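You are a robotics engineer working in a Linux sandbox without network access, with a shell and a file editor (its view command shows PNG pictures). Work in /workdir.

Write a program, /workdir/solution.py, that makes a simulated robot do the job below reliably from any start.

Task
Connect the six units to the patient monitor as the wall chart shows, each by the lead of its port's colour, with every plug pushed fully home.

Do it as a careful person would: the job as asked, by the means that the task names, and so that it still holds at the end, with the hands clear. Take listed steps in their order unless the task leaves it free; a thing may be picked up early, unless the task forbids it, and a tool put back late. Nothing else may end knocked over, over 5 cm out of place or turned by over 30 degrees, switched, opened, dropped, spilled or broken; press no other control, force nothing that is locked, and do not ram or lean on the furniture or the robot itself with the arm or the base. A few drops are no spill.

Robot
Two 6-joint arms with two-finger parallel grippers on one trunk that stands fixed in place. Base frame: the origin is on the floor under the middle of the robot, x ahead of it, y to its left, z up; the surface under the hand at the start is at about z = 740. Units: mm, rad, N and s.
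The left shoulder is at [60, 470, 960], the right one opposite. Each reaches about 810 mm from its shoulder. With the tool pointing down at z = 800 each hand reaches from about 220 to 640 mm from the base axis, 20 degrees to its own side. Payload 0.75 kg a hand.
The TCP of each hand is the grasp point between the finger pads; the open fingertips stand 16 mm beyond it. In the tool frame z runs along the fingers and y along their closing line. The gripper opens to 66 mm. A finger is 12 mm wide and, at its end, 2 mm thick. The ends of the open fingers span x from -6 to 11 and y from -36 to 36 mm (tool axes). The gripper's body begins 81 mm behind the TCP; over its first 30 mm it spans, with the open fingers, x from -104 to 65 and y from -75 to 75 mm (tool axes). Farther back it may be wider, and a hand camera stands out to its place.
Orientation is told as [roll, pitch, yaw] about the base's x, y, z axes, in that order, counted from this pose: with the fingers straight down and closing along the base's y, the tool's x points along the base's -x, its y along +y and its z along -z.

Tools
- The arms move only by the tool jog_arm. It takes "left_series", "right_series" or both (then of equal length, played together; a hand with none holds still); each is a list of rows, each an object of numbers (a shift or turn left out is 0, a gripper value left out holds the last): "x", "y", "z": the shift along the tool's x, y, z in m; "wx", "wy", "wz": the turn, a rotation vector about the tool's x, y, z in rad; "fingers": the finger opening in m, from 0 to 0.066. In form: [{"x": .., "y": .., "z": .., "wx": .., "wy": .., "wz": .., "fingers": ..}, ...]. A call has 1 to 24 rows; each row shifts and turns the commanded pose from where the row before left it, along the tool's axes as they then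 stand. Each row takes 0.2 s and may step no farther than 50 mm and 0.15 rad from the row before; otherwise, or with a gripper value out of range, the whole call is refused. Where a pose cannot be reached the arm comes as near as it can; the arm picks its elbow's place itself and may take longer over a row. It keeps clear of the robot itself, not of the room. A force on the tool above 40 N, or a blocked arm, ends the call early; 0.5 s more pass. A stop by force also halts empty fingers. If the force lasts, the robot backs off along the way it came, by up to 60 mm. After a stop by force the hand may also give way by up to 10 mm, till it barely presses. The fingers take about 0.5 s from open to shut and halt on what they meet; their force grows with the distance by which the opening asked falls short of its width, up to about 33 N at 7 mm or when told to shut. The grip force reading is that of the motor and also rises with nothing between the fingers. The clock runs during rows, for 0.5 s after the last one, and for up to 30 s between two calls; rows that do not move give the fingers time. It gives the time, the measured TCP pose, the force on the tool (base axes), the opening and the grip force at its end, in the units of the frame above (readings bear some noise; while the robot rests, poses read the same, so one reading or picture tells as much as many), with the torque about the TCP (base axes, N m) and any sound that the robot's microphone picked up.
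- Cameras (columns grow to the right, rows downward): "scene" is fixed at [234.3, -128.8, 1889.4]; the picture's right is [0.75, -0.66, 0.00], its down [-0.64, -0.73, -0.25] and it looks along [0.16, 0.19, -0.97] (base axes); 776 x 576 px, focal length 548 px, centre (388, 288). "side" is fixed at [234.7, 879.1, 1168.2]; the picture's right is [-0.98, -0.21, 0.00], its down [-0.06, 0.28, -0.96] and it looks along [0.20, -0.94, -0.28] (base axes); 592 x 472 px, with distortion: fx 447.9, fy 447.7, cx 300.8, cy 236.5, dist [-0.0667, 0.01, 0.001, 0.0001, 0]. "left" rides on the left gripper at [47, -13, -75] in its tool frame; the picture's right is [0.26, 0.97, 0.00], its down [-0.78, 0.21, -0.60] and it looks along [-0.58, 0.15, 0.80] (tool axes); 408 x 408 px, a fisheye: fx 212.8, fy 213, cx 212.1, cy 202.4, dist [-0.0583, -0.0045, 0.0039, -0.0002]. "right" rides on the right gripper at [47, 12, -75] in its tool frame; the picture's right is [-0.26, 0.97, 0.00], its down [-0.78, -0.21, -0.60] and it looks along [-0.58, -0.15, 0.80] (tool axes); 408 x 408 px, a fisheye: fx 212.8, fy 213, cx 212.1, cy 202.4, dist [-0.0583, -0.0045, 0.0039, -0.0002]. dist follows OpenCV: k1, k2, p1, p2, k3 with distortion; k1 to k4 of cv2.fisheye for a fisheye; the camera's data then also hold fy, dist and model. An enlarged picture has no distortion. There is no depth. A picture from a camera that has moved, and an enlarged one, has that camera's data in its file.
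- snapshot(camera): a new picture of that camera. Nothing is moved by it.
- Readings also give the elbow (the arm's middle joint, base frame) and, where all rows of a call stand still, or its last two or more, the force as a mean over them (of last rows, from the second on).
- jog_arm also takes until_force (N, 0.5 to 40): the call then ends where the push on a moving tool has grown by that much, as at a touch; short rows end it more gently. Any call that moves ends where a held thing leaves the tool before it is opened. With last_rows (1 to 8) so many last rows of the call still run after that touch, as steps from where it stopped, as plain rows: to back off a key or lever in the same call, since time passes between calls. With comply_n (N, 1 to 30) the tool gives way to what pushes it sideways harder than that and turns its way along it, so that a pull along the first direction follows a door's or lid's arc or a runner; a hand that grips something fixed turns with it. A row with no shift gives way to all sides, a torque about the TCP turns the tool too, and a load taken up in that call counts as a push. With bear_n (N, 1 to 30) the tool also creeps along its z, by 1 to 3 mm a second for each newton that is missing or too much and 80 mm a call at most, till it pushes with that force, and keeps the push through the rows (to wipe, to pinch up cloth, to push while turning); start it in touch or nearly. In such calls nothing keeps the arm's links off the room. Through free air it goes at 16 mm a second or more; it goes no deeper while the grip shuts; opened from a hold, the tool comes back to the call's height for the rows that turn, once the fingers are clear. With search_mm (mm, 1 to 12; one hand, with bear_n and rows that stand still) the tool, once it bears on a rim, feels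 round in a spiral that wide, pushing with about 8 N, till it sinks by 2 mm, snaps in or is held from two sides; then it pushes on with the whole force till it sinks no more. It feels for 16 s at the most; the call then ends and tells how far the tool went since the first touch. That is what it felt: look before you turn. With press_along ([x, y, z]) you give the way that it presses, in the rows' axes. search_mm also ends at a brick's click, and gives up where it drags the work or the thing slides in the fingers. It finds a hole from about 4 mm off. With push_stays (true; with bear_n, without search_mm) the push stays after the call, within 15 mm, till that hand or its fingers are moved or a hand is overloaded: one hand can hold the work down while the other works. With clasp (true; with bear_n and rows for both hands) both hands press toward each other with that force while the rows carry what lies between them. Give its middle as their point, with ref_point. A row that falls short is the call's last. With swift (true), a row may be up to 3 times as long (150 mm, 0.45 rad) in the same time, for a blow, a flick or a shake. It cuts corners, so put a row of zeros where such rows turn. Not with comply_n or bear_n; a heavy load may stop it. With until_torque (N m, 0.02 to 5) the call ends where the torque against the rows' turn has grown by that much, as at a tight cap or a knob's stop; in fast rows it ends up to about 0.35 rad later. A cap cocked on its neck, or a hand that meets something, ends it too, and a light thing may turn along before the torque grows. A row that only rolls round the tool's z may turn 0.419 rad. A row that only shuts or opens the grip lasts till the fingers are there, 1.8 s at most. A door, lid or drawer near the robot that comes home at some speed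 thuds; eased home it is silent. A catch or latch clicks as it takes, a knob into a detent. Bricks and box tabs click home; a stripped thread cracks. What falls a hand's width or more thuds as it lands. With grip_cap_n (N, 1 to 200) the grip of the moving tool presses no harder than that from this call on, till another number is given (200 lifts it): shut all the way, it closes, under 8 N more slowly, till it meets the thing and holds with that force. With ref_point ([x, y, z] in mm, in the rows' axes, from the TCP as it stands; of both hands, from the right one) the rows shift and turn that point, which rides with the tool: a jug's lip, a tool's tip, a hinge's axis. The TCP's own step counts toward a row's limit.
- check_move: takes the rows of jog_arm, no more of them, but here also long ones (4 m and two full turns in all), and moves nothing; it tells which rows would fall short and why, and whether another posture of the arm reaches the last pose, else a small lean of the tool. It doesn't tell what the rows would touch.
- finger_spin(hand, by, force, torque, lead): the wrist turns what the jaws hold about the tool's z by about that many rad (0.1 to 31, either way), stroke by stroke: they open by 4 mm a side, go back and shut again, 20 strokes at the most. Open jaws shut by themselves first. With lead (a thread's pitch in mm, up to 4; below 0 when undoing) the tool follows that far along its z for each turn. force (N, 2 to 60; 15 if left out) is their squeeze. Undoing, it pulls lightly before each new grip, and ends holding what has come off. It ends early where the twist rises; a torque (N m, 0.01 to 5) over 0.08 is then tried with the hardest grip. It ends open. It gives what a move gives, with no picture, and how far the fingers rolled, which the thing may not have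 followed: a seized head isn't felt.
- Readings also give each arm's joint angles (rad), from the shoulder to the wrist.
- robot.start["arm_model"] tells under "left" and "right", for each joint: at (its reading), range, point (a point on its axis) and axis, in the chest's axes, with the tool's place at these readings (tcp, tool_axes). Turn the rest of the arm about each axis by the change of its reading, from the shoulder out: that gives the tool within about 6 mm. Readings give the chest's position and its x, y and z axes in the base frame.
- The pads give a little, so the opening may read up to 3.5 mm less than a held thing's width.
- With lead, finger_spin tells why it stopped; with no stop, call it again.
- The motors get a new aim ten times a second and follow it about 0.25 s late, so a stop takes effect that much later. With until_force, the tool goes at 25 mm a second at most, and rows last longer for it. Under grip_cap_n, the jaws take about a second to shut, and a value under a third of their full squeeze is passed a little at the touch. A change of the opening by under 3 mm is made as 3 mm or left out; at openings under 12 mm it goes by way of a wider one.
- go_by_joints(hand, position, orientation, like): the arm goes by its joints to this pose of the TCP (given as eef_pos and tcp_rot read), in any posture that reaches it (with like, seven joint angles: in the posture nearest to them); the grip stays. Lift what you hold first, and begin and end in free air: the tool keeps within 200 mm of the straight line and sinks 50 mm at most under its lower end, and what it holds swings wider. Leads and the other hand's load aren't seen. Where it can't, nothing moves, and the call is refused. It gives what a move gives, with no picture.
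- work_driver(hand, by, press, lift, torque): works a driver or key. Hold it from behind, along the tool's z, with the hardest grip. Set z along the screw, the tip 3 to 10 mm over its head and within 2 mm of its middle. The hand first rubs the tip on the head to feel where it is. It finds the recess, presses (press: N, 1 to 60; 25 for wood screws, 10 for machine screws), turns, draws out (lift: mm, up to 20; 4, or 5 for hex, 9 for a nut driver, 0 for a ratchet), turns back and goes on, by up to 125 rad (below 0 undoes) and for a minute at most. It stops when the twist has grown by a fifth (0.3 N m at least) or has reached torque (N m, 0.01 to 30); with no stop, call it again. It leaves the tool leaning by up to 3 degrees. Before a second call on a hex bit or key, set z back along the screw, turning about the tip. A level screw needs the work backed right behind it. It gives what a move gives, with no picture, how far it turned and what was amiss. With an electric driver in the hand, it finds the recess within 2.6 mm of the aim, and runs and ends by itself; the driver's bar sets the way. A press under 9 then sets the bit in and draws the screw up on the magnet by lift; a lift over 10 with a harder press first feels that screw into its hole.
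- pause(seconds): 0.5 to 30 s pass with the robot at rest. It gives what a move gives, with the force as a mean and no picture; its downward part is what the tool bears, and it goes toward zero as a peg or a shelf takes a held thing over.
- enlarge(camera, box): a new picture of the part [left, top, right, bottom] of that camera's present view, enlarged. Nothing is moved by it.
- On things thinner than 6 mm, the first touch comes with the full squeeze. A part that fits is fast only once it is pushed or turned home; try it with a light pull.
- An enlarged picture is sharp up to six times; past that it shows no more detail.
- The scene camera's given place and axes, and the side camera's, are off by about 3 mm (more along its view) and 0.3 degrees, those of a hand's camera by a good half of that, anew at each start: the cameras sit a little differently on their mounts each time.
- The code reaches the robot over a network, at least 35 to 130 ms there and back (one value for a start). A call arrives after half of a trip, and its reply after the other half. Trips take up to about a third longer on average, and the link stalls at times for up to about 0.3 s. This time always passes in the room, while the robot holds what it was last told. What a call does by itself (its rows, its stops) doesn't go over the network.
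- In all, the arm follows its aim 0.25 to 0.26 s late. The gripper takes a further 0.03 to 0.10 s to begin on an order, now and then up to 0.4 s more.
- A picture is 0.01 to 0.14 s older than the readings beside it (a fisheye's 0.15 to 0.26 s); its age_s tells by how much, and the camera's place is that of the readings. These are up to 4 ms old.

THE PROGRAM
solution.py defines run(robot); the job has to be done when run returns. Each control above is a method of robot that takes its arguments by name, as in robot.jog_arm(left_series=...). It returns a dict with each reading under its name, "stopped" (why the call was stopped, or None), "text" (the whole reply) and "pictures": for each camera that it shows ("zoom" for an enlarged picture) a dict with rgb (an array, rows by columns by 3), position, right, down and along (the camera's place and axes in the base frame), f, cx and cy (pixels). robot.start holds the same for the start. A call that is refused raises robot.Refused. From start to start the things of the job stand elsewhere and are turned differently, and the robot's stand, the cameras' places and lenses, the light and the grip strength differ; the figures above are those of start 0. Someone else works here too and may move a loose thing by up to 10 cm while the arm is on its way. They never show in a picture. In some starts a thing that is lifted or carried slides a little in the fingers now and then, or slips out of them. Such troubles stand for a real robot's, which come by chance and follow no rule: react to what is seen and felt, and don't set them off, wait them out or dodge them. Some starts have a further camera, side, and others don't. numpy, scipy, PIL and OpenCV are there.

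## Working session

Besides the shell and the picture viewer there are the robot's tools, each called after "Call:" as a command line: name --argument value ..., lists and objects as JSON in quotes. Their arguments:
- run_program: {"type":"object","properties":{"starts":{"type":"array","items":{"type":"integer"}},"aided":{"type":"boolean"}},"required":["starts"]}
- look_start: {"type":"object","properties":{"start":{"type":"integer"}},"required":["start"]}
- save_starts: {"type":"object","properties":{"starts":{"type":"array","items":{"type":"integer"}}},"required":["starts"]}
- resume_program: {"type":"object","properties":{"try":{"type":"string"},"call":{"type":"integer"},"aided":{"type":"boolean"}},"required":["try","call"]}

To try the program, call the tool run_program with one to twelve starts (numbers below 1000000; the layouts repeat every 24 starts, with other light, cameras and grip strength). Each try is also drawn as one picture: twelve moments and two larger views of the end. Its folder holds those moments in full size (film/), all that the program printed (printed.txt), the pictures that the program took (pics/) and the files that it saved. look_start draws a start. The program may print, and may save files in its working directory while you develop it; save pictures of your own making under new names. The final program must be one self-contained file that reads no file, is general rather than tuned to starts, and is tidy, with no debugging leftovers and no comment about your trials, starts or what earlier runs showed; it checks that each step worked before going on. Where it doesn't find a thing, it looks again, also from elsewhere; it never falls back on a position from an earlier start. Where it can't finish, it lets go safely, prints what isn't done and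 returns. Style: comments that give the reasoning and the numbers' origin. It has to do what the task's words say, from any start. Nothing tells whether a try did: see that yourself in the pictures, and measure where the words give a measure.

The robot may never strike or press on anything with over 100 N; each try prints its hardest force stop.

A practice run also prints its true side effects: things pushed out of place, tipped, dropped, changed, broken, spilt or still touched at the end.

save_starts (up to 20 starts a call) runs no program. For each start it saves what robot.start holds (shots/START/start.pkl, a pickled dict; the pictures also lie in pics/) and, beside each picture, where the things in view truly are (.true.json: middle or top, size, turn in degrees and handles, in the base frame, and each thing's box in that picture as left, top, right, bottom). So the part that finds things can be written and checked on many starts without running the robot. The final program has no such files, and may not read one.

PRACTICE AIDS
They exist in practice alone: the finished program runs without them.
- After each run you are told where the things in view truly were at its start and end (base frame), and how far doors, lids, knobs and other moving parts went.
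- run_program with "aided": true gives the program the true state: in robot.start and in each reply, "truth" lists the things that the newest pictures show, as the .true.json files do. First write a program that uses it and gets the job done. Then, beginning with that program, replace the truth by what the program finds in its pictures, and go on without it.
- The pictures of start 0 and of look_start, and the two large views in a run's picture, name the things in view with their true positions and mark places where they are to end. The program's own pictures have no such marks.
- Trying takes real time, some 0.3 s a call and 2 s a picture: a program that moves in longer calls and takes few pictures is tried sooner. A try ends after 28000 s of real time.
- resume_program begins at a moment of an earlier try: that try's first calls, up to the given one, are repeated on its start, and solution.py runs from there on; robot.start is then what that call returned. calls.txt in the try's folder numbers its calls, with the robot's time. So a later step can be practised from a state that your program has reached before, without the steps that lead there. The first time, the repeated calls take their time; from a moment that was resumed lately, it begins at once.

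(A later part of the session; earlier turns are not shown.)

```bash
cd /workdir && ls
```

```text
an.py
an2.py
an3.py
arm.py
ba.py
base.py
build.py
dbg.py
e.py
e_.py
ed.py
ev.sh
exp
expbase.py
g1.py
lay.py
mo.py
mont.py
ms.py
near.py
ns.sh
nt.sh
old
pc.sh
pics
plan_view.py
plot.py
push17.pkl
pv.py
rec.py
replay.py
runs
shots
show.py
solution.py
src
src_030
src_033
src_036
src_039
src_040
src_041
src_042
src_043
src_046
src_047
src_050
src_053
src_054
start0
strip.py
surveys.py
sv.py
t1.py
t10.py
t11.py
t12.py
t13.py
t14.py
t15.py
t16.py
t17.py
t18.py
t19.py
t2.py
t20.py
t21.py
t22.py
t23.py
t24.py
t25.py
t26.py
t27.py
t28.py
t29.py
t3.py
t30.py
t31.py
t32.py
t33.py
t34.py
t35.py
t36.py
t37.py
t38.py
t39.py
t4.py
t40.py
t41.py
t42.py
t43.py
t44.py
t45.py
t46.py
t47.py
t48.py
t49.py
t5.py
t50.py
t51.py
t52.py
t53.py
t54.py
t55.py
t56.py
t57.py
t58.py
t59.py
t6.py
t60.py
t61.py
t62.py
t63.py
t64.py
t65.py
t66.py
t67.py
t68.py
t7.py
t70.py
t71.py
t72.py
t73.py
t74.py
t75.py
t8.py
t80.py
t81.py
t82.py
t83.py
t84.py
t85.py
t86.py
t87.py
t88.py
t89.py
t9.py
t90.py
t91.py
t92.py
tab.py
tr.py
v
vis.py
```

```bash
cd /workdir && cat src/m7_job.py
```

```text
from m6_ways import *

# ---------------------------------------------------------------- the job
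USUAL_ORDER = 'orange', 'yellow', 'blue', 'red', 'black', 'green'  # on each side, from the units towards the robot
AIMS = ((0, 0), (0, 0), (0, 1.5), (0, -1.5))  # mm off the port's middle, try by try
# A tip that has found its hole slides in by 4 mm before its catch resists; the green one by 8, a jack by 12.
FOUND = {'yellow': 6., 'red': 2., 'blue': 2., 'green': 4., 'black': 2., 'orange': 6.}


class Askew(Trouble):
    """The plug sits in the fingers so that it cannot go on."""


def fuse(T, cov, fit):
    """The belief (T, cov) after a fit that started from it."""
    info, pull = fit.evidence()
    cov = np.linalg.inv(np.linalg.inv(cov) + info)
    return nudge(T, cov @ (pull + info @ offset(T, fit.pose))), cov


def close(A, B, shift, angle):
    d = offset(A, B)
    return norm(d[:3]) < shift and norm(d[3:]) < angle


def between_pads(held, opening):
    """The pads centre a plug and turn it along themselves. Shut to under 15 mm, they hold it by its broad faces."""
    axis = held[:3, 0]
    held = frame(turn(np.cross(axis, unit(axis * [1, 0, 1]))) @ held[:3, :3], held[:3, 3] * [1, 0, 1])
    return held if opening > 15 else rolled(squared(held, 0), -np.copysign(np.pi / 2, off_pads(held)))


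def crowded(view, plug):
    """Whether something lies where the fingertips shut on a plug: things have sharp edges, shadows have not."""
    P = apply(level(plug), lattice(np.r_[-9:8], np.r_[-21:-11, 12:22], [-4]).reshape(17, 2, 10, 3))
    light = np.log(view.sample(view.project(P), cv2.blur(view.rgb, (3, 3))) + 15)
    steps = np.hypot(light[2:, :, 1:-1] - light[:-2, :, 1:-1], light[1:-1, :, 2:] - light[1:-1, :, :-2]).max(-1)
    steps *= crosses_box(apply(inv(plug), view.eye), apply(inv(plug), P[1:-1, :, 1:-1]), [0, 0, 0], BODY + 2) > 1
    note('beside', np.sort(steps.ravel())[-10].round(2))  # DEV
    return (steps > .5).sum() >= 10


def crossing(fit, colour, ahead, aside):
    """How many mm2 of a cable of a colour are seen in a zone along a plug, at the height of its top."""
    P = apply(level(fit.pose), lattice(ahead, np.r_[-aside:aside + 1], [BODY[2]]).reshape(len(ahead), -1, 3))
    return fit.view.area(P, colour, .4)


class Job(Leads):
    def __init__(self, robot):
        super().__init__(robot)
        self.task = None    # (colour, device) of the plug in hand
        self.target = None  # the pose of the plug that is being gone for
        self.proud = set()  # plugs that are in, but stand off their plates
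        self.strayed = {}   # for each lead, whether it lay far from its own side when its turn came
        self.on_top = set()  # the leads that have been laid over others
        self.covering = set()  # (upper, lower) of the long leads of which one is seen to lie on the other
        self.laid = {}      # by device: where the plug that is bound for it has just been laid down
        self.tugs = collections.Counter()

    def insist(self, step, *arguments):
        return any(self.attempt(step, *arguments) for _ in range(3))

    def prepare(self):
        """Whether both arms could be calibrated on the monitor; the units are then looked for."""
        for arm in self.arms:
            self.insist(arm.command, PARK)
        if not all(self.insist(self.calibrate, arm) for arm in self.arms):
            return False
        for side in (-1, 1, -1, 1):
            self.attempt(self.find_units, side)
        self.colours = [colour for colour in COLOURS if colour in self.devices]
        save(self)  # DEV
        return True

    def back_up_devices(self):
        """Of the units on one side, those that stand farthest out go first, as they are in the way of the others."""
        for _ in range(2):
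            if self.attempt(self.back_up_monitor):
                break
            self.attempt(self.find_device, 'blue', 'monitor')
        self.backed = self.devices['monitor']
        for colour in sorted(self.colours, key=lambda colour: (self.devices[colour][1, 3] * self.busy.side < 0,
                                                               -self.slack(colour))):
            note('slack', colour, '%.0f' % self.slack(colour))  # DEV
            if self.slack(colour) > 8:
                self.attempt(self.back_up, colour)

    def find_leads(self):
        """Looks along the whole table. A cable that crosses a plug lies on it; one that crosses the strand behind a
        plug may pass under it, unless it has been laid there."""
        fits = {colour: [] for colour in COLOURS}
        for y in self.busy.side * np.array([440, 240, 0, -240, -440]):
            self.overlook(y)
            for colour in COLOURS:
                self.spot_plugs(colour, fits[colour])
        self.covering = {(upper, lower) for upper, lower in itertools.permutations(LONG, 2)
                         for fit in fits[lower] if crossing(fit, upper, np.r_[-13:14], 8) > 10
                         or upper in self.on_top and crossing(fit, upper, np.r_[-75:1], 16) > 25}
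        if self.bearers('black'):
            self.draped.add('black')

    def draw_off(self, colour, which=min, bearing=np.pi, far=100):
        """A loop that lies on top of a unit hangs across its port, and would catch on its corner. One that lies on a
        short lead would ride along on it."""
        save(self)  # DEV
        self.locate(colour)
        plug, way = self.way_off(colour, which, bearing, far)
        note('ROUND', colour, 'off', eul(plug).round(), way.arm.hand, np.round(way.grip), eul(way.spot)[[0, 1, 5]].round())  # DEV
        self.task = colour, 'monitor'
        self.grasp(colour, self.hover(colour, plug, way), way)
        self.deliver(*self.task, way)
        self.on_top.add(colour)
        self.attempt(self.locate, colour)

    def undrape(self):
        """A unit that is to be backed up far would take a loop along that still lies on it, and its plugs out of reach."""
        for colour in sorted(self.draped.intersection(self.colours)):
            if self.insist(self.draw_off, colour) and any(self.slack(name) > 35 for name in self.bearers(colour)):
                self.attempt(self.draw_off, colour, max, np.pi, 80)

    def lift_clear(self, colour, plugs):
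        """A short lead that is linked with a long one would drag it across the table. Lifted, it sheds it."""
        save(self)  # DEV
        plug, way, path = self.way_aloft(colour, plugs)
        note('ROUND', colour, 'aloft', eul(plug).round(), way.arm.hand, np.round(way.grip), eul(way.spot)[[0, 1, 5]].round())  # DEV
        self.task = colour, 'monitor'
        self.grasp(colour, self.hover(colour, plug, way), way)
        way.arm.glide(raised(way.arm.pose, LIFT))
        way.arm.swing(path, stride=22, rest=3)
        self.set_down(*self.task, way)
        self.on_top.add(colour)
        self.strayed[colour] = False  # with the inner plug taken first, the other is not dragged
        self.attempt(self.locate, colour)

    def unlink(self):
        """Both short leads are looked at before either is moved, as one may come to lie across the other."""
        tangles = {colour: self.tangles(colour) for colour in SHORT if colour in set(self.colours) - self.on_top}
        for colour, (plugs, uppers) in tangles.items():
            for upper in uppers:
                self.draw_off(upper, min, 1.8 * self.side(upper), 170)
            if plugs:
                self.lift_clear(colour, plugs)

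    def find_humps(self):
        for colour in sorted(set(SHORT) & set(self.colours), key=lambda colour: -self.busy.side * self.side(colour)):
            self.humped |= self.humps(colour)

    def sort_leads(self):
        """Puts the leads in the order that disturbs the others least: a lead drags the plugs that lie in its loop, and
        its cable comes to hang over those that lie between it and its ports. One that lies on another of its length
        would itself be dragged by that one. A hump would be toppled by a short lead, and roll its plugs over.

        Else the short leads go first, as they end up inside the arcs of the long ones; then the side whose arm is
        farther from the monitor, as its plugs may have to be laid out for the other arm.
        """
        def within(corners, other):
            return sum(ramp(depth_in(corners, T), -25, 0) for T in self.loose[other]) if corners else 0

        harm, far_side = collections.Counter(), -np.sign(apply(self.bench, [-155, 0, 0])[1])
        for colour, other in itertools.permutations(self.colours, 2):
            length = 150 if colour in SHORT else 250  # of the lead, laid double
            loop = [apply(T, [x, 0, 0]) for T in self.loose[colour] for x in (0, -length)]
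            harm[colour, other] += within(loop + self.arc(colour), other) + within(loop, other)
            if (colour, other) in self.covering or colour in self.on_top and {colour, other} == set(SHORT):
                harm[other, colour] += 5
            if colour in self.humped and other in SHORT and self.side(other) == self.side(colour):
                harm[other, colour] += 3
        note('harm', {a[:3] + '>' + b[:3]: round(float(h), 1) for (a, b), h in harm.items() if h})  # DEV
        usual = sorted(self.colours, key=lambda c: (c not in SHORT and self.side(c) != far_side, USUAL_ORDER.index(c)))
        self.colours = min(itertools.permutations(usual),
                           key=lambda order: round(sum(harm[pair] for pair in itertools.combinations(order, 2)), 1))
        note('ORDER', self.colours)  # DEV

    def hover(self, colour, plug, way):
        """Goes over a plug and gives its pose as seen from there; a look from straight above cannot tell its roll."""
        self.travel(way.arm, way.q, opening=way.grip.opening(plug))
        fit = fit_loose(way.arm.view(plug[:3, 3], 40), colour, plug, self.behind_seats)
        note('standoff', fit.hits, '%.2f' % fit.share, eul(inv(plug) @ fit.pose).round(1), eul(fit.pose).round())  # DEV
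        if fit.share < .5 or fit.hits < 45:
            raise Trouble(f'the {colour} plug is no longer where it was')
        return fit

    def grasp(self, colour, fit, way):
        def in_reach(plug):
            """At the end of its reach the hand cannot follow every tilt of a plug, and keeps to the one planned."""
            tool = grip.pose(plug, self.table)
            planned = forward(arm.hand, way.q) @ inv(tool) @ plug
            return plug if arm.follow(arm.q, [tool]) else frame(planned[:3, :3], plug[:3, 3])

        arm, grip = way.arm, way.grip
        plug, cov = fuse(fit.pose, spread(3, 3, 2, .1, .1, .1), fit)
        if crowded(fit.view, plug):
            grip = grip._replace(clear=max(grip.clear, OVER_CABLE))
        near = shifted(grip.pose(in_reach(plug), self.table), 14 * grip.leaning(plug)[:3, 2])
        arm.glide(near, rest=2, fingers=grip.opening(plug))
        fit = Fit(arm.view(plug[:3, 3], 26), plug, cov + spread(.7, .7, .7, .015, .015, .015), plug_model(colour))
        note('near', fit.hits, '%.2f' % fit.share, eul(inv(plug) @ fit.pose).round(1), eul(fit.pose).round(1))  # DEV
        self.shut_on(arm, colour, in_reach(fit.pose if fit.share > .5 else plug), grip)
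        self.loose[colour] = [T for T in self.loose[colour] if norm((T - plug)[:3, 3]) > 15]

    def reach_down(self, arm, tool, snug=None):
        """Friction can take the hand 5 mm astray, so that a finger lands on the plug; it then comes down in steps. If
        it still lands on something, that may be a plug close by, and the fingers go between the two, opened snugly."""
        def arrived():
            return arm.pose[2, 3] - tool[2, 3] < 5.5

        arm.creep(tool)
        if arrived():
            return close(arm.pose, tool, 1.3, .03) or arm.creep(tool)
        down = frame(turn([0, np.pi / 2, 0]), tool[:3, 3])
        for opening in (None, snug)[:1 + bool(snug)]:
            arm.relax()
            if opening:
                arm.glide(raised(tool, 30))
                arm.grip(opening)
            Push(arm, inv(tool) @ down, down).line_up((30, 24, 19, 15, 10, 5, 0))
            note('STEPWISE', opening, eul(inv(tool) @ arm.pose).round(1))  # DEV
            if arrived():
                return
        raise Trouble('something lies under the fingers')

    def shut_on(self, arm, colour, plug, grip):
        """The pads give by 1 to 1.4 mm; less means that a cable is pinched too, and the plug is taken higher up. A body
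        that is taken over its corners may roll onto its faces."""
        self.reach_down(arm, grip.pose(plug, self.table), grip.width + 1)
        held = inv(arm.pose) @ plug
        arm.grip(0)
        note('shut', arm.opening, 'of %.1f' % grip.width, grip.clear)  # DEV
        if arm.opening > grip.width - .85 and grip.clear < OVER_CABLE:
            arm.grip(grip.width + 5)
            return self.shut_on(arm, colour, plug, grip._replace(clear=OVER_CABLE))
        if not 11.5 < arm.opening < grip.width:
            raise Trouble(f'the fingers shut on {arm.opening:.0f} mm, not on the {colour} plug alone')
        arm.held = between_pads(held, arm.opening)

    def inspect(self, arm, colour):
        """Sees how the plug now sits in the fingers; gives whether that is much as it was."""
        view, before = arm.view(apply(arm.pose, arm.held[:3, 3]), 28), arm.held
        guess = between_pads(before, arm.opening)
        rolls = [0] if abs(np.sin(2 * off_pads(guess))) < .12 else np.radians([0, -12, 12, -24, 24, -36, 36])
        fit = max((fit_held(view, colour, rolled(guess, roll)) for roll in rolls), key=lambda fit: fit.share)
        note('in hand', fit.hits, '%.2f' % fit.share, eul(inv(arm.held) @ inv(view.tool) @ fit.pose).round(1), arm.opening)  # DEV
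        if arm.opening < 11 or fit.share < .6:
            raise Trouble(f'the {colour} plug is not seen in the fingers')
        arm.held = inv(view.tool) @ fit.pose
        return close(before, arm.held, 3, .05)

    def carry(self, arm, colour, options):
        """Takes the first of the options for carry_path that is free, and gives the last pose of it. The plug never
        sits quite as planned, so the way may come 3 mm closer to things than the plan did."""
        for option, leeway in itertools.product(options, (0, 3)):
            path = self.carry_path(arm, colour, arm.q, *option, leeway)
            if path:
                arm.swing(path, stride=30, rest=3)
                return option[2][-1]
        raise Askew(f'no free way for the {colour} plug')

    def let_go(self, arm):
        arm.relax()
        arm.grip(max(RELEASE_OPENING, min(arm.opening + 6, 40)))
        arm.held = None
        ways_out = [raised(along(arm.pose, 0, 0, -back), up) for back, up in ((25, 25), (45, 0), (0, 40))]
        free = self.free(arm, 0, [arm.q])
        arm.glide(max(ways_out, key=lambda T: bool(path := arm.follow(arm.q, [T])) and free(np.array(path)).all()), rest=2)

    def set_down(self, colour, name, way):
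        """Sets a held plug on the way's spot. There it is let go, or the hand pivots on it: in a grip of 3 N it cannot
< truncated lines 269-393 >
... # DEV
            nose = along(for_port(colour, arm.held), BODY[0] + TIP[colour])
            push = Push(arm, nose, rolled(along(self.port(colour, name), 0, *aim), roll_of(seat)))
            push.line_up((GAP, 19, 14, 10, 6, 2))
            entered = self.press(push, colour, name)
            note('HOME' if arm.snapped else 'STUCK' if entered else 'MISSED', colour, name, push.tip.round(1), 'roll %.0f' % np.degrees(roll_of(seat)))  # DEV
            if entered:  # pulling back now would drag the device along
                self.leave(push, colour, name)
                return arm.snapped or self.check(colour, name)
            arm.view(apply(arm.pose, arm.held[:3, 3]), 40)  # DEV
            push.withdraw(GAP)
        raise Trouble(f'the {colour} plug did not go into the {label(name)}')

    def check(self, colour, name):
        """Looks whether a plug sits against its plate. One that has not snapped in, or stands off in two looks, is
        pushed again; one whose colour is missing in two looks is no longer counted."""
        key, gone, off, pushes = (colour, name), 0, 0, 0
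        for look in range(10):
            view = self.find_device(colour, name, (0, 60, -60)[look % 3])
            seat = along(self.port(colour, name), -BODY[0])
            fit = fit_seated(view, colour, seat)
            gap = -offset(seat, fit.pose)[0]
            body = view.cover(apply(fit.pose, lattice((-12, -9, -6, -3), (-5, 0, 5), [0])), colour, .75).mean()
            note('CHECK', colour, name, fit.hits, '%.2f' % fit.share, eul(inv(seat) @ fit.pose).round(1), '%.2f' % body)  # DEV
            if fit.share < .55:
                gone += body < .3
                if gone == 2:
                    return self.home.discard(key)
            elif gap < (1.9 if pushes else 1.4) and (pushes or key not in self.proud):  # at its catch: 2.3 mm or more
                return self.proud.discard(key)
            elif pushes == 5:
                return
            elif (off := off + 1) > 1 or key in self.proud:
                self.proud.add(key)
                self.push_again(colour, name, fit, pushes)
                off, pushes = 0, pushes + 1

    def square_up(self, push, name):
        """Swings a unit by its plug, about the corner that bears on the rail, until it stands flush."""
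        skew = self.skew(name)
        corner, steps = along(self.devices[name], DEPTH, -HALF_WIDTH * np.sign(skew)), int(abs(skew) / .05) + 1
        swing = corner @ upright([0, 0, 0], -skew / steps) @ inv(corner)
        for _ in range(steps):
            push.line, self.devices[name] = swing @ push.line, swing @ self.devices[name]
            push.step(.5, 7)
        push.step(.5, 12)
        push.line = along(push.line, 0, push.tip[1])
        note('SQUARED %.1f' % np.degrees(skew))  # DEV

    def push_again(self, colour, name, fit, count):
        """The arm whose shoulder is nearer the port's axis pushes straighter; at the monitor the arms take turns, as
        each cocks the plug its own way. A hand that cannot lean with a rolled plug takes it over its corners."""
        self.task, roll = (colour, name), np.degrees(roll_of(fit.pose))
        square = min((0, 90, -90), key=lambda across: abs(roll + across)) if colour in ROUND else 0
        grips = [Grip(tilt, False, square - share * (roll + square), OVER_CABLE)
                 for share in (0, .5, 1) for tilt in (45, 52)]
        arms = sorted(self.arms, key=lambda arm: abs(apply(inv(level(fit.pose)), SHOULDER[arm.hand])[1]),
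                      reverse=name == 'monitor' and count % 2 == 1)
        ways = [way for arm in arms for way, _ in self.grasps(fit.pose, grips, [arm])]
        if not ways:
            raise Trouble(f'the {colour} plug in the {label(name)} cannot be reached')
        arm, grip = ways[0].arm, ways[0].grip
        self.travel(arm, ways[0].q, opening=grip.opening(fit.pose))
        plug = Fit(arm.view(fit.pose[:3, 3], 35), fit.pose, spread(1.5, 1.5, 1.5, .05, .01, .01), plug_model(colour, True)).pose
        arm.glide(shifted(grip.pose(plug, self.table), 12 * grip.leaning(plug)[:3, 2]), rest=2)
        self.shut_on(arm, colour, plug, grip)
        nose = along(arm.held, BODY[0] + TIP[colour])
        tip = arm.pose @ nose
        push = Push(arm, nose, along(tip, -offset(self.port(colour, name), tip)[0]))
        if name != 'monitor' and abs(self.skew(name)) > .02 and push.strongest(HALF_WIDTH / DEPTH) < 40:
            self.square_up(push, name)
        self.press(push, colour, name, 2 + 3 * count)
        note('AGAIN', colour[:3] + '/' + name[:3], 'home' if arm.snapped else 'stuck')  # DEV
        self.leave(push, colour, name)

    def pairs(self, colour, plugs):
        """(plug, device) in the order to be tried. A lead lies as a U and ends as one, so the left plug belongs in
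        the left port. The monitor comes first, unless the lead has strayed: either way the other plug then trails on
        the side of its own port, and the two strands never cross. A long lead keeps to that order even with the wrong
        plug, or its other plug would end up under its own cable."""
        outward = np.mean([self.outward(colour, T) for T in plugs])
        strayed = self.strayed.setdefault(colour, outward < (20 if colour in SHORT else 190))
        names = [name for name in ('monitor', colour)[::-1 if strayed else 1] if (colour, name) not in self.home]
        if len(plugs) == 2:
            a, b = plugs
            opens = self.bench @ upright([0, 0, 0], (self.heading(colour, a) + self.heading(colour, b)) / 2)
            a_is_left = (a - b)[:3, 3] @ opens[:3, 1] > 0
            plugs = [a, b] if a_is_left == (self.devices[names[0]][1, 3] > self.devices[names[1]][1, 3]) else [b, a]
        if names[0] in self.laid:  # the plug that was begun with stays the right one, wherever the other has trailed
            spot = self.laid.pop(names[0])
            plugs = sorted(plugs, key=lambda T: norm((T - spot)[:3, 3]))
        return list(zip(2 * plugs, names) if colour in SHORT else zip(plugs, 2 * names[:1]))

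    def way_down(self, arm, colour, name, pivot):
        arguments = colour, arm.pose @ arm.held, name, [(Way(arm, None, None), arm.held, arm.q)]
        return pivot and self.way_by_pivot(*arguments) or self.way_by_release(*arguments)

    def lift(self, arm, colour, name, spot=None):
        """Lifts a plug over the cables that hang from the ports; less, if none is in its way and it is either bound
        for a spot on the table or the first of a short lead. A second jack goes higher, lest it spear a loop."""
        line = np.linspace(arm.pose, self.port(colour, name) if spot is None else spot, 30)
        crosses = any(depth_in(arc, T) > -10 for arc in self.arcs() for T in line)
        if spot is not None or colour in SHORT and not self.seats(colour):
            height = PORT_HEIGHT + 5 if crosses else LIFT
        else:
            height = PORT_HEIGHT + (35 if colour in SHORT else 5)
        arm.glide(raised(arm.pose, height))

    def deliver(self, colour, name, way):
        """Takes a plug that has just been grasped along its way. One that the cable twists in the fingers is set down
        and gripped anew."""
        arm = way.arm
        self.lift(arm, colour, name, way.spot)
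        for _ in range(3):
            try:
                if way.spot is not None:
                    self.set_down(colour, name, way)
                    if not way.then:
                        return
                    self.lift(arm, colour, name)
                return self.plug_in(arm, colour, name)
            except Askew:  # pivoting mends neither a slide nor a grip by the wrong faces
                way = self.way_down(arm, colour, name, apply(inv(arm.held), PAD)[0] < 4 and arm.opening > 15)
                note('ASKEW', way and eul(way.spot).round())  # DEV
                if not way:
                    break
        raise Trouble(f'the {colour} plug sits askew in the fingers')

    def make_ready(self, colour):
        """Finds a lead's unit and backs it up; first any on its side that has been drawn out, as that may bar it."""
        for other in self.colours:
            if other != colour and self.side(other) == self.side(colour) and self.slack(other) > 25:
                self.attempt(self.settle, other, other)
        if not self.attempt(self.settle, colour, colour) and (colour, colour) not in self.home:
            self.find_device(colour, colour)  # so long as it is seen, the plug itself can push it back

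    def choose(self, colour, plug, name):
        """A way for a plug; one that leads to a far spot is chosen anew after a look at that place.

        A long lead that has strayed was dragged by its loop, and may still be hooked round another. Taking one plug
        440 mm out draws the other through.
        """
        hooked = self.strayed[colour] and colour not in SHORT and not self.seats(colour)
        for looked in (False, True):
            way = hooked and self.way_by_pivot(colour, plug, name, beyond=440) or self.way(colour, plug, name)
            if looked or not way or way.spot is None or abs(way.spot[1, 3] - self.survey.eye[1]) < 150:
                return way
            self.overlook(apply(inv(self.floor()), way.spot[:3, 3])[1])

    def connect(self, colour):
        """Takes one of a lead's plugs to its port; or, where it cannot go there as it lies, to a better spot."""
        self.target = None
        self.make_ready(colour)
        pairs = self.pairs(colour, self.locate(colour))
        self.target = pairs[0][0]
        if self.under_cables(self.target[:3, 3], 15) and self.tugs[colour] < 2:  # the hand would lift that cable too
            return self.tug(colour)
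        for plug, name in pairs:
            self.task = colour, name
            for _ in range(3):
                self.target, way = plug, self.choose(colour, plug, name)
                if not way:
                    break
                note('WAY' if way.spot is None else 'ROUND', colour, name, eul(plug).round(), way.arm.hand, np.round(way.grip), '' if way.spot is None else eul(way.spot)[[0, 1, 5]].round(), 'pivot' * bool(way.then))  # DEV
                fit = self.hover(colour, plug, way)
                crossed = any(crossing(fit, other, np.r_[-14:24], 9) > 50 for other, _ in self.home if other != colour)
                if crossed and self.tugs[colour] < 2:
                    note('CROSSED')  # DEV
                    return self.tug(colour)
                if close(plug, fit.pose, 10, .17):
                    self.grasp(colour, fit, way)
                    return self.deliver(colour, name, way)
                plug = fit.pose
        self.target = pairs[0][0]
        raise Trouble(f'the {colour} plug lies out of reach')

    def recover(self):
        """Frees the hand after trouble: a plug that is still held is laid on the open table."""
        arm = self.busy or self.arms[0]
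        arm.relax()
        if arm.held is not None and arm.opening > 11:
            colour, name = self.task
            tip = apply(inv(self.port(colour, name)) @ arm.pose @ arm.held, [BODY[0] + TIP[colour], 0, 0])
            if tip[0] > FOUND[colour] + 2 and norm(tip[1:]) < 8:
                self.home.add(self.task)
                self.proud.add(self.task)
                self.let_go(arm)
                return self.check(colour, name)
            arm.grip(0)
            way = self.way_down(arm, colour, name, False) or next((
                Way(arm, None, None, spot) for spot, _ in self.spots(colour, arm.pose @ arm.held, name)
                if self.carry_path(arm, colour, arm.q, *self.landing(colour, arm.held, spot), 3)), None)
            if way:
                return self.set_down(colour, name, way)
        if arm.pose[2, 3] < self.table + 60 or arm.opening < 20:
            self.let_go(arm)

    def attempt(self, step, *arguments):
        """Whether a step went through; if not, the hand is freed."""
        try:
            step(*arguments)
            return True
        except Trouble as trouble:
            trouble_seen(self, trouble)  # DEV
        for _ in range(3):
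            try:
                self.recover()
                break
            except Trouble as further:
                note('FURTHER', further)  # DEV
        return False

    def take_stock(self, colour):
        """A lead that does not go straight in may have dragged others, and with them what they are plugged into."""
        for other in sorted(self.colours, key=lambda other: -self.busy.side * self.devices[other][1, 3]):
            if (other, other) in self.home and other != colour:
                self.attempt(self.find_device, other, other)
        self.attempt(self.settle, colour, 'monitor')

    def connect_lead(self, colour):
        """Two troubles in a row mean that the plug lies badly, so it is then drawn elsewhere by its cable."""
        troubles, self.laid = 0, {}
        for _ in range(9):
            before = len(self.seats(colour))
            if before == 2:
                return
            save(self)  # DEV
            troubles = 0 if self.attempt(self.connect, colour) else troubles + 1
            self.rounds[colour] = (self.rounds[colour] + 1) * (len(self.seats(colour)) == before)
            if troubles >= 2 and len(self.seats(colour)) < 2:
                save(self)  # DEV
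                self.attempt(self.tug, colour)
            if troubles or len(self.seats(colour)) == before and self.home:
                self.take_stock(colour)

    def connect_all(self):
        """A lead may catch on one that is in already, so at the end every plug is looked at once more."""
        for _ in range(3):
            for colour in self.colours:
                self.connect_lead(colour)
            save(self)  # DEV
            self.attempt(self.settle, 'blue', 'monitor')
            for key in sorted(self.home, key=lambda key: -self.busy.side * self.port(*key)[1, 3]):
                self.attempt(self.check, *key)
            if len(self.home - self.proud) == 2 * len(self.colours):
                return

    def finish(self):
        for arm in sorted(self.arms, key=lambda arm: arm is not self.busy):
            if arm.held is not None:
                self.attempt(self.let_go, arm)
            self.insist(self.travel, arm, PARK)
        for colour in COLOURS:
            for name in ('monitor', colour):
                if (colour, name) not in self.home - self.proud:
                    print(f'Not done: the {colour} lead is not home in the {label(name)}.')


def run(robot):
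    job = Job(robot)
    if job.prepare():
        job.insist(job.find_leads)
        job.undrape()
        job.insist(job.unlink)
        job.back_up_devices()
        if job.on_top:
            job.insist(job.find_leads)
        job.attempt(job.find_humps)
        job.sort_leads()
        job.connect_all()
    job.finish()
```

```bash
cd /workdir && sed -n 266,396p src/m7_job.py
```

```text
    def set_down(self, colour, name, way):
        """Sets a held plug on the way's spot. There it is let go, or the hand pivots on it: in a grip of 3 N it cannot
        spring away, yet the table keeps it level. If it has tipped up all the same, the hand would meet the monitor, so
        the fingers open just enough for it to drop flat."""
        arm = way.arm
        held, goal, onward = self.landing(colour, arm.held, way.spot)
        arm.glide(self.carry(arm, colour, [(held, goal, onward)]) @ inv(held), rest=2)
        if not way.then:
            self.loose[colour].append(way.spot)
            self.laid = {name: way.spot}
            return self.let_go(arm)
        plug = upright([*(arm.pose @ held)[:2, 3], self.table + BODY[2]], yaw_of(arm.pose @ held))
        tool = way.then.pose(plug, self.table)
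        tool = shifted(tool, plug[:3, 0] * (apply(arm.pose - tool, PAD) @ plug[:3, 0]))
        arm.grip(0, 3)
        arm.glide(raised(tool, 2))
        self.reach_down(arm, tool)
        arm.held = between_pads(inv(arm.pose) @ plug, arm.opening)
        note('pivoted', arm.opening, arm.reply[arm.hand + '_gripper_force'], eul(inv(tool) @ arm.pose).round(1))  # DEV
        arm.grip(0)
        self.inspect(arm, colour)
        if name == 'monitor' and (arm.pose @ arm.held)[2, 0] > .06:
            note('RESEAT')  # DEV
            arm.grip(way.then.width + 4)
            self.shut_on(arm, colour, plug, way.then)

    def tug(self, colour):
        """Draws a plug that cannot be found or grasped onto the open table by its cable. One that is not seen at all
        is taken to lie beyond the stretch of cable that is farthest from the other end."""
        self.tugs[colour] += 1
        ends = self.seats(colour) + self.loose[colour] or [self.port(colour, colour)]
        plug = self.target
        strands = self.strands(colour, (ends[-1] if plug is None else plug)[:3, 3])
        if plug is None and strands:
            last = max(strands, key=lambda T: norm((T - ends[0])[:3, 3]) - T[0, 3])
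            plug = shifted(last, 50 * unit((last - ends[0])[:3, 3] * [1, 1, 0]))
        strand, way = self.way_by_cable(colour, self.floor() if plug is None else plug, strands)
        note('TUG', colour, eul(plug).round(), eul(strand).round(), way.arm.hand, np.round(way.grip), eul(way.spot).round())  # DEV
        arm, move = way.arm, (way.spot - strand)[:3, 3]
        self.travel(arm, way.q, opening=22)
        for height in (20, 8):
            middle = raised(strand, 2.5 - BODY[2])[:3, 3]
            seen = [apply(inv(strand), T[:3, 3]) for T in find_shapes(arm.view(middle, 35), CABLE_SHAPE, colour, middle, 40, self.hidden)
                    if abs(T[:3, 0] @ strand[:3, 0]) > .8]
            if seen:
                strand = along(strand, 0, min(seen, key=norm)[1])
            elif height == 20:
                raise Trouble(f'the {colour} cable is no longer where it was')
            arm.glide(raised(way.grip.pose(strand, self.table), height), rest=2)
        self.reach_down(arm, raised(way.grip.pose(strand, self.table), -1.5))
        arm.grip(0)
        note('cable', arm.opening)  # DEV
        held, goal, onward = self.landing(colour, inv(arm.pose) @ strand, shifted(strand, move))
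        arm.glide(raised(arm.pose, LIFT))
        arm.glide(raised(self.carry(arm, colour, [(held, goal, onward)]) @ inv(held), 6), rest=2)
        self.let_go(arm)

    def sight_port(self, arm, colour, name):
        def covered(view, P):
            T = inv(view.tool @ arm.held)
            return self.behind_seats(view, P) | (crosses_box(apply(T, view.eye), apply(T, P), [0, 0, 0], BODY + 1) < 1)
        for side, up in ((0, 0), (18, 10), (0, 25), (-36, 0)):  # plug, finger or cable may hide the plate
            if side or up:
                arm.glide(raised(along(arm.pose, 0, arm.side * side), up), rest=3)
            view = arm.view(self.port(colour, name)[:3, 3], 60 if name == 'monitor' else 40)
            if self.sight(view, colour, name, 30, covered):
                return
        raise Trouble(f'the {colour} port of the {label(name)} was not seen')

    def twist(self, push, line, side):
        """Rolls a push off its line as far as the arm is free to. A tip that turns in its socket slides in on half the
        force, as the friction then mostly acts against the turn."""
        free = self.free(push.arm, 0, opening=2 * BODY[1] + 6, leeway=3)
        for push.line in (rolled(line, side * angle) for angle in (.15, .08, 0)):
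            path = push.arm.follow(push.arm.q, [push.pose(push.tip[0])])
            if path and free(np.array(path)).all():
                return

    def press(self, push, colour, name, daring=2):
        """Pushes a plug in, harder whenever it stalls, until it is home, the device gives way or the hand is about to
        touch the monitor. Gives whether its tip found the hole. It snaps 2 mm before it is home."""
        # A unit that stands askew bears on the rail by one corner; a push towards that corner does not turn it, and
        # one that slants past its corners would swing it round. From 20 N on it would rear up, so it is held down.
        light = name != 'monitor'
        skew = self.skew(name) * light
        slant = -HALF_WIDTH / DEPTH * np.sign(skew) * ramp(abs(skew), .02, .06)
        most = min(36, push.strongest(HALF_WIDTH / DEPTH) + daring) if light else 36
        note('skew %.1f most %.0f' % (np.degrees(skew), most))  # DEV
        arm, line, sides, force, length = push.arm, push.line, itertools.cycle((1, -1)), 2, 4
        monitor = [box(self.devices['monitor'], *MONITOR, 0)]
        while force < most and push.tip[0] < 100 and clearance(arm, arm.q, monitor, arm.opening)[0] > .5:
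            last = arm.snapped
            if colour in ROUND and force > 10 and push.tip[0] > FOUND[colour] + 3 and not last:
                self.twist(push, line, next(sides))
            try:  # the lead for the next step presses too, and the robot stops at a reading of 40 N
                made = push.step(length if norm(arm.force) < 28 else .5, force, slant, light * max(0, force - 14) / 4)
            except Trouble:
                break
            if last or norm(arm.force) > 37 or norm(push.tip[1:]) > 6 and push.tip[0] > FOUND[colour] + 2:
                break
            if arm.snapped:
                length = 2
            elif made < 1.2 and force > 2 and push.tip[0] < FOUND[colour] + (force > 15):
                return False
            elif made < 1.5:
                force, length = force + (5 if force < 15 else 3), 1.5
            else:
                length = 4 if force < 12 else 1.5
        return arm.snapped or push.tip[0] > FOUND[colour]

    def leave(self, push, colour, name):
        """Lets go of a plug in its port; a tip that went deeper than it is long has slid the device."""
        self.devices[name] = along(self.devices[name], max(0, push.tip[0] - TIP[colour] - 1.5))
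        self.home.add((colour, name))
        (self.proud.discard if push.arm.snapped else self.proud.add)((colour, name))
        self.let_go(push.arm)

    def plug_in(self, arm, colour, name):
        for aim in AIMS:
            for _ in range(3):
                seat = self.carry(arm, colour, self.approaches(arm, arm.held, colour, name))
                if self.inspect(arm, colour):
                    break
            else:
                raise Askew(f'the {colour} plug keeps slipping')
            self.sight_port(arm, colour, name)
            save(self)  # DEV
            nose = along(for_port(colour, arm.held), BODY[0] + TIP[colour])
            push = Push(arm, nose, rolled(along(self.port(colour, name), 0, *aim), roll_of(seat)))
            push.line_up((GAP, 19, 14, 10, 6, 2))
```

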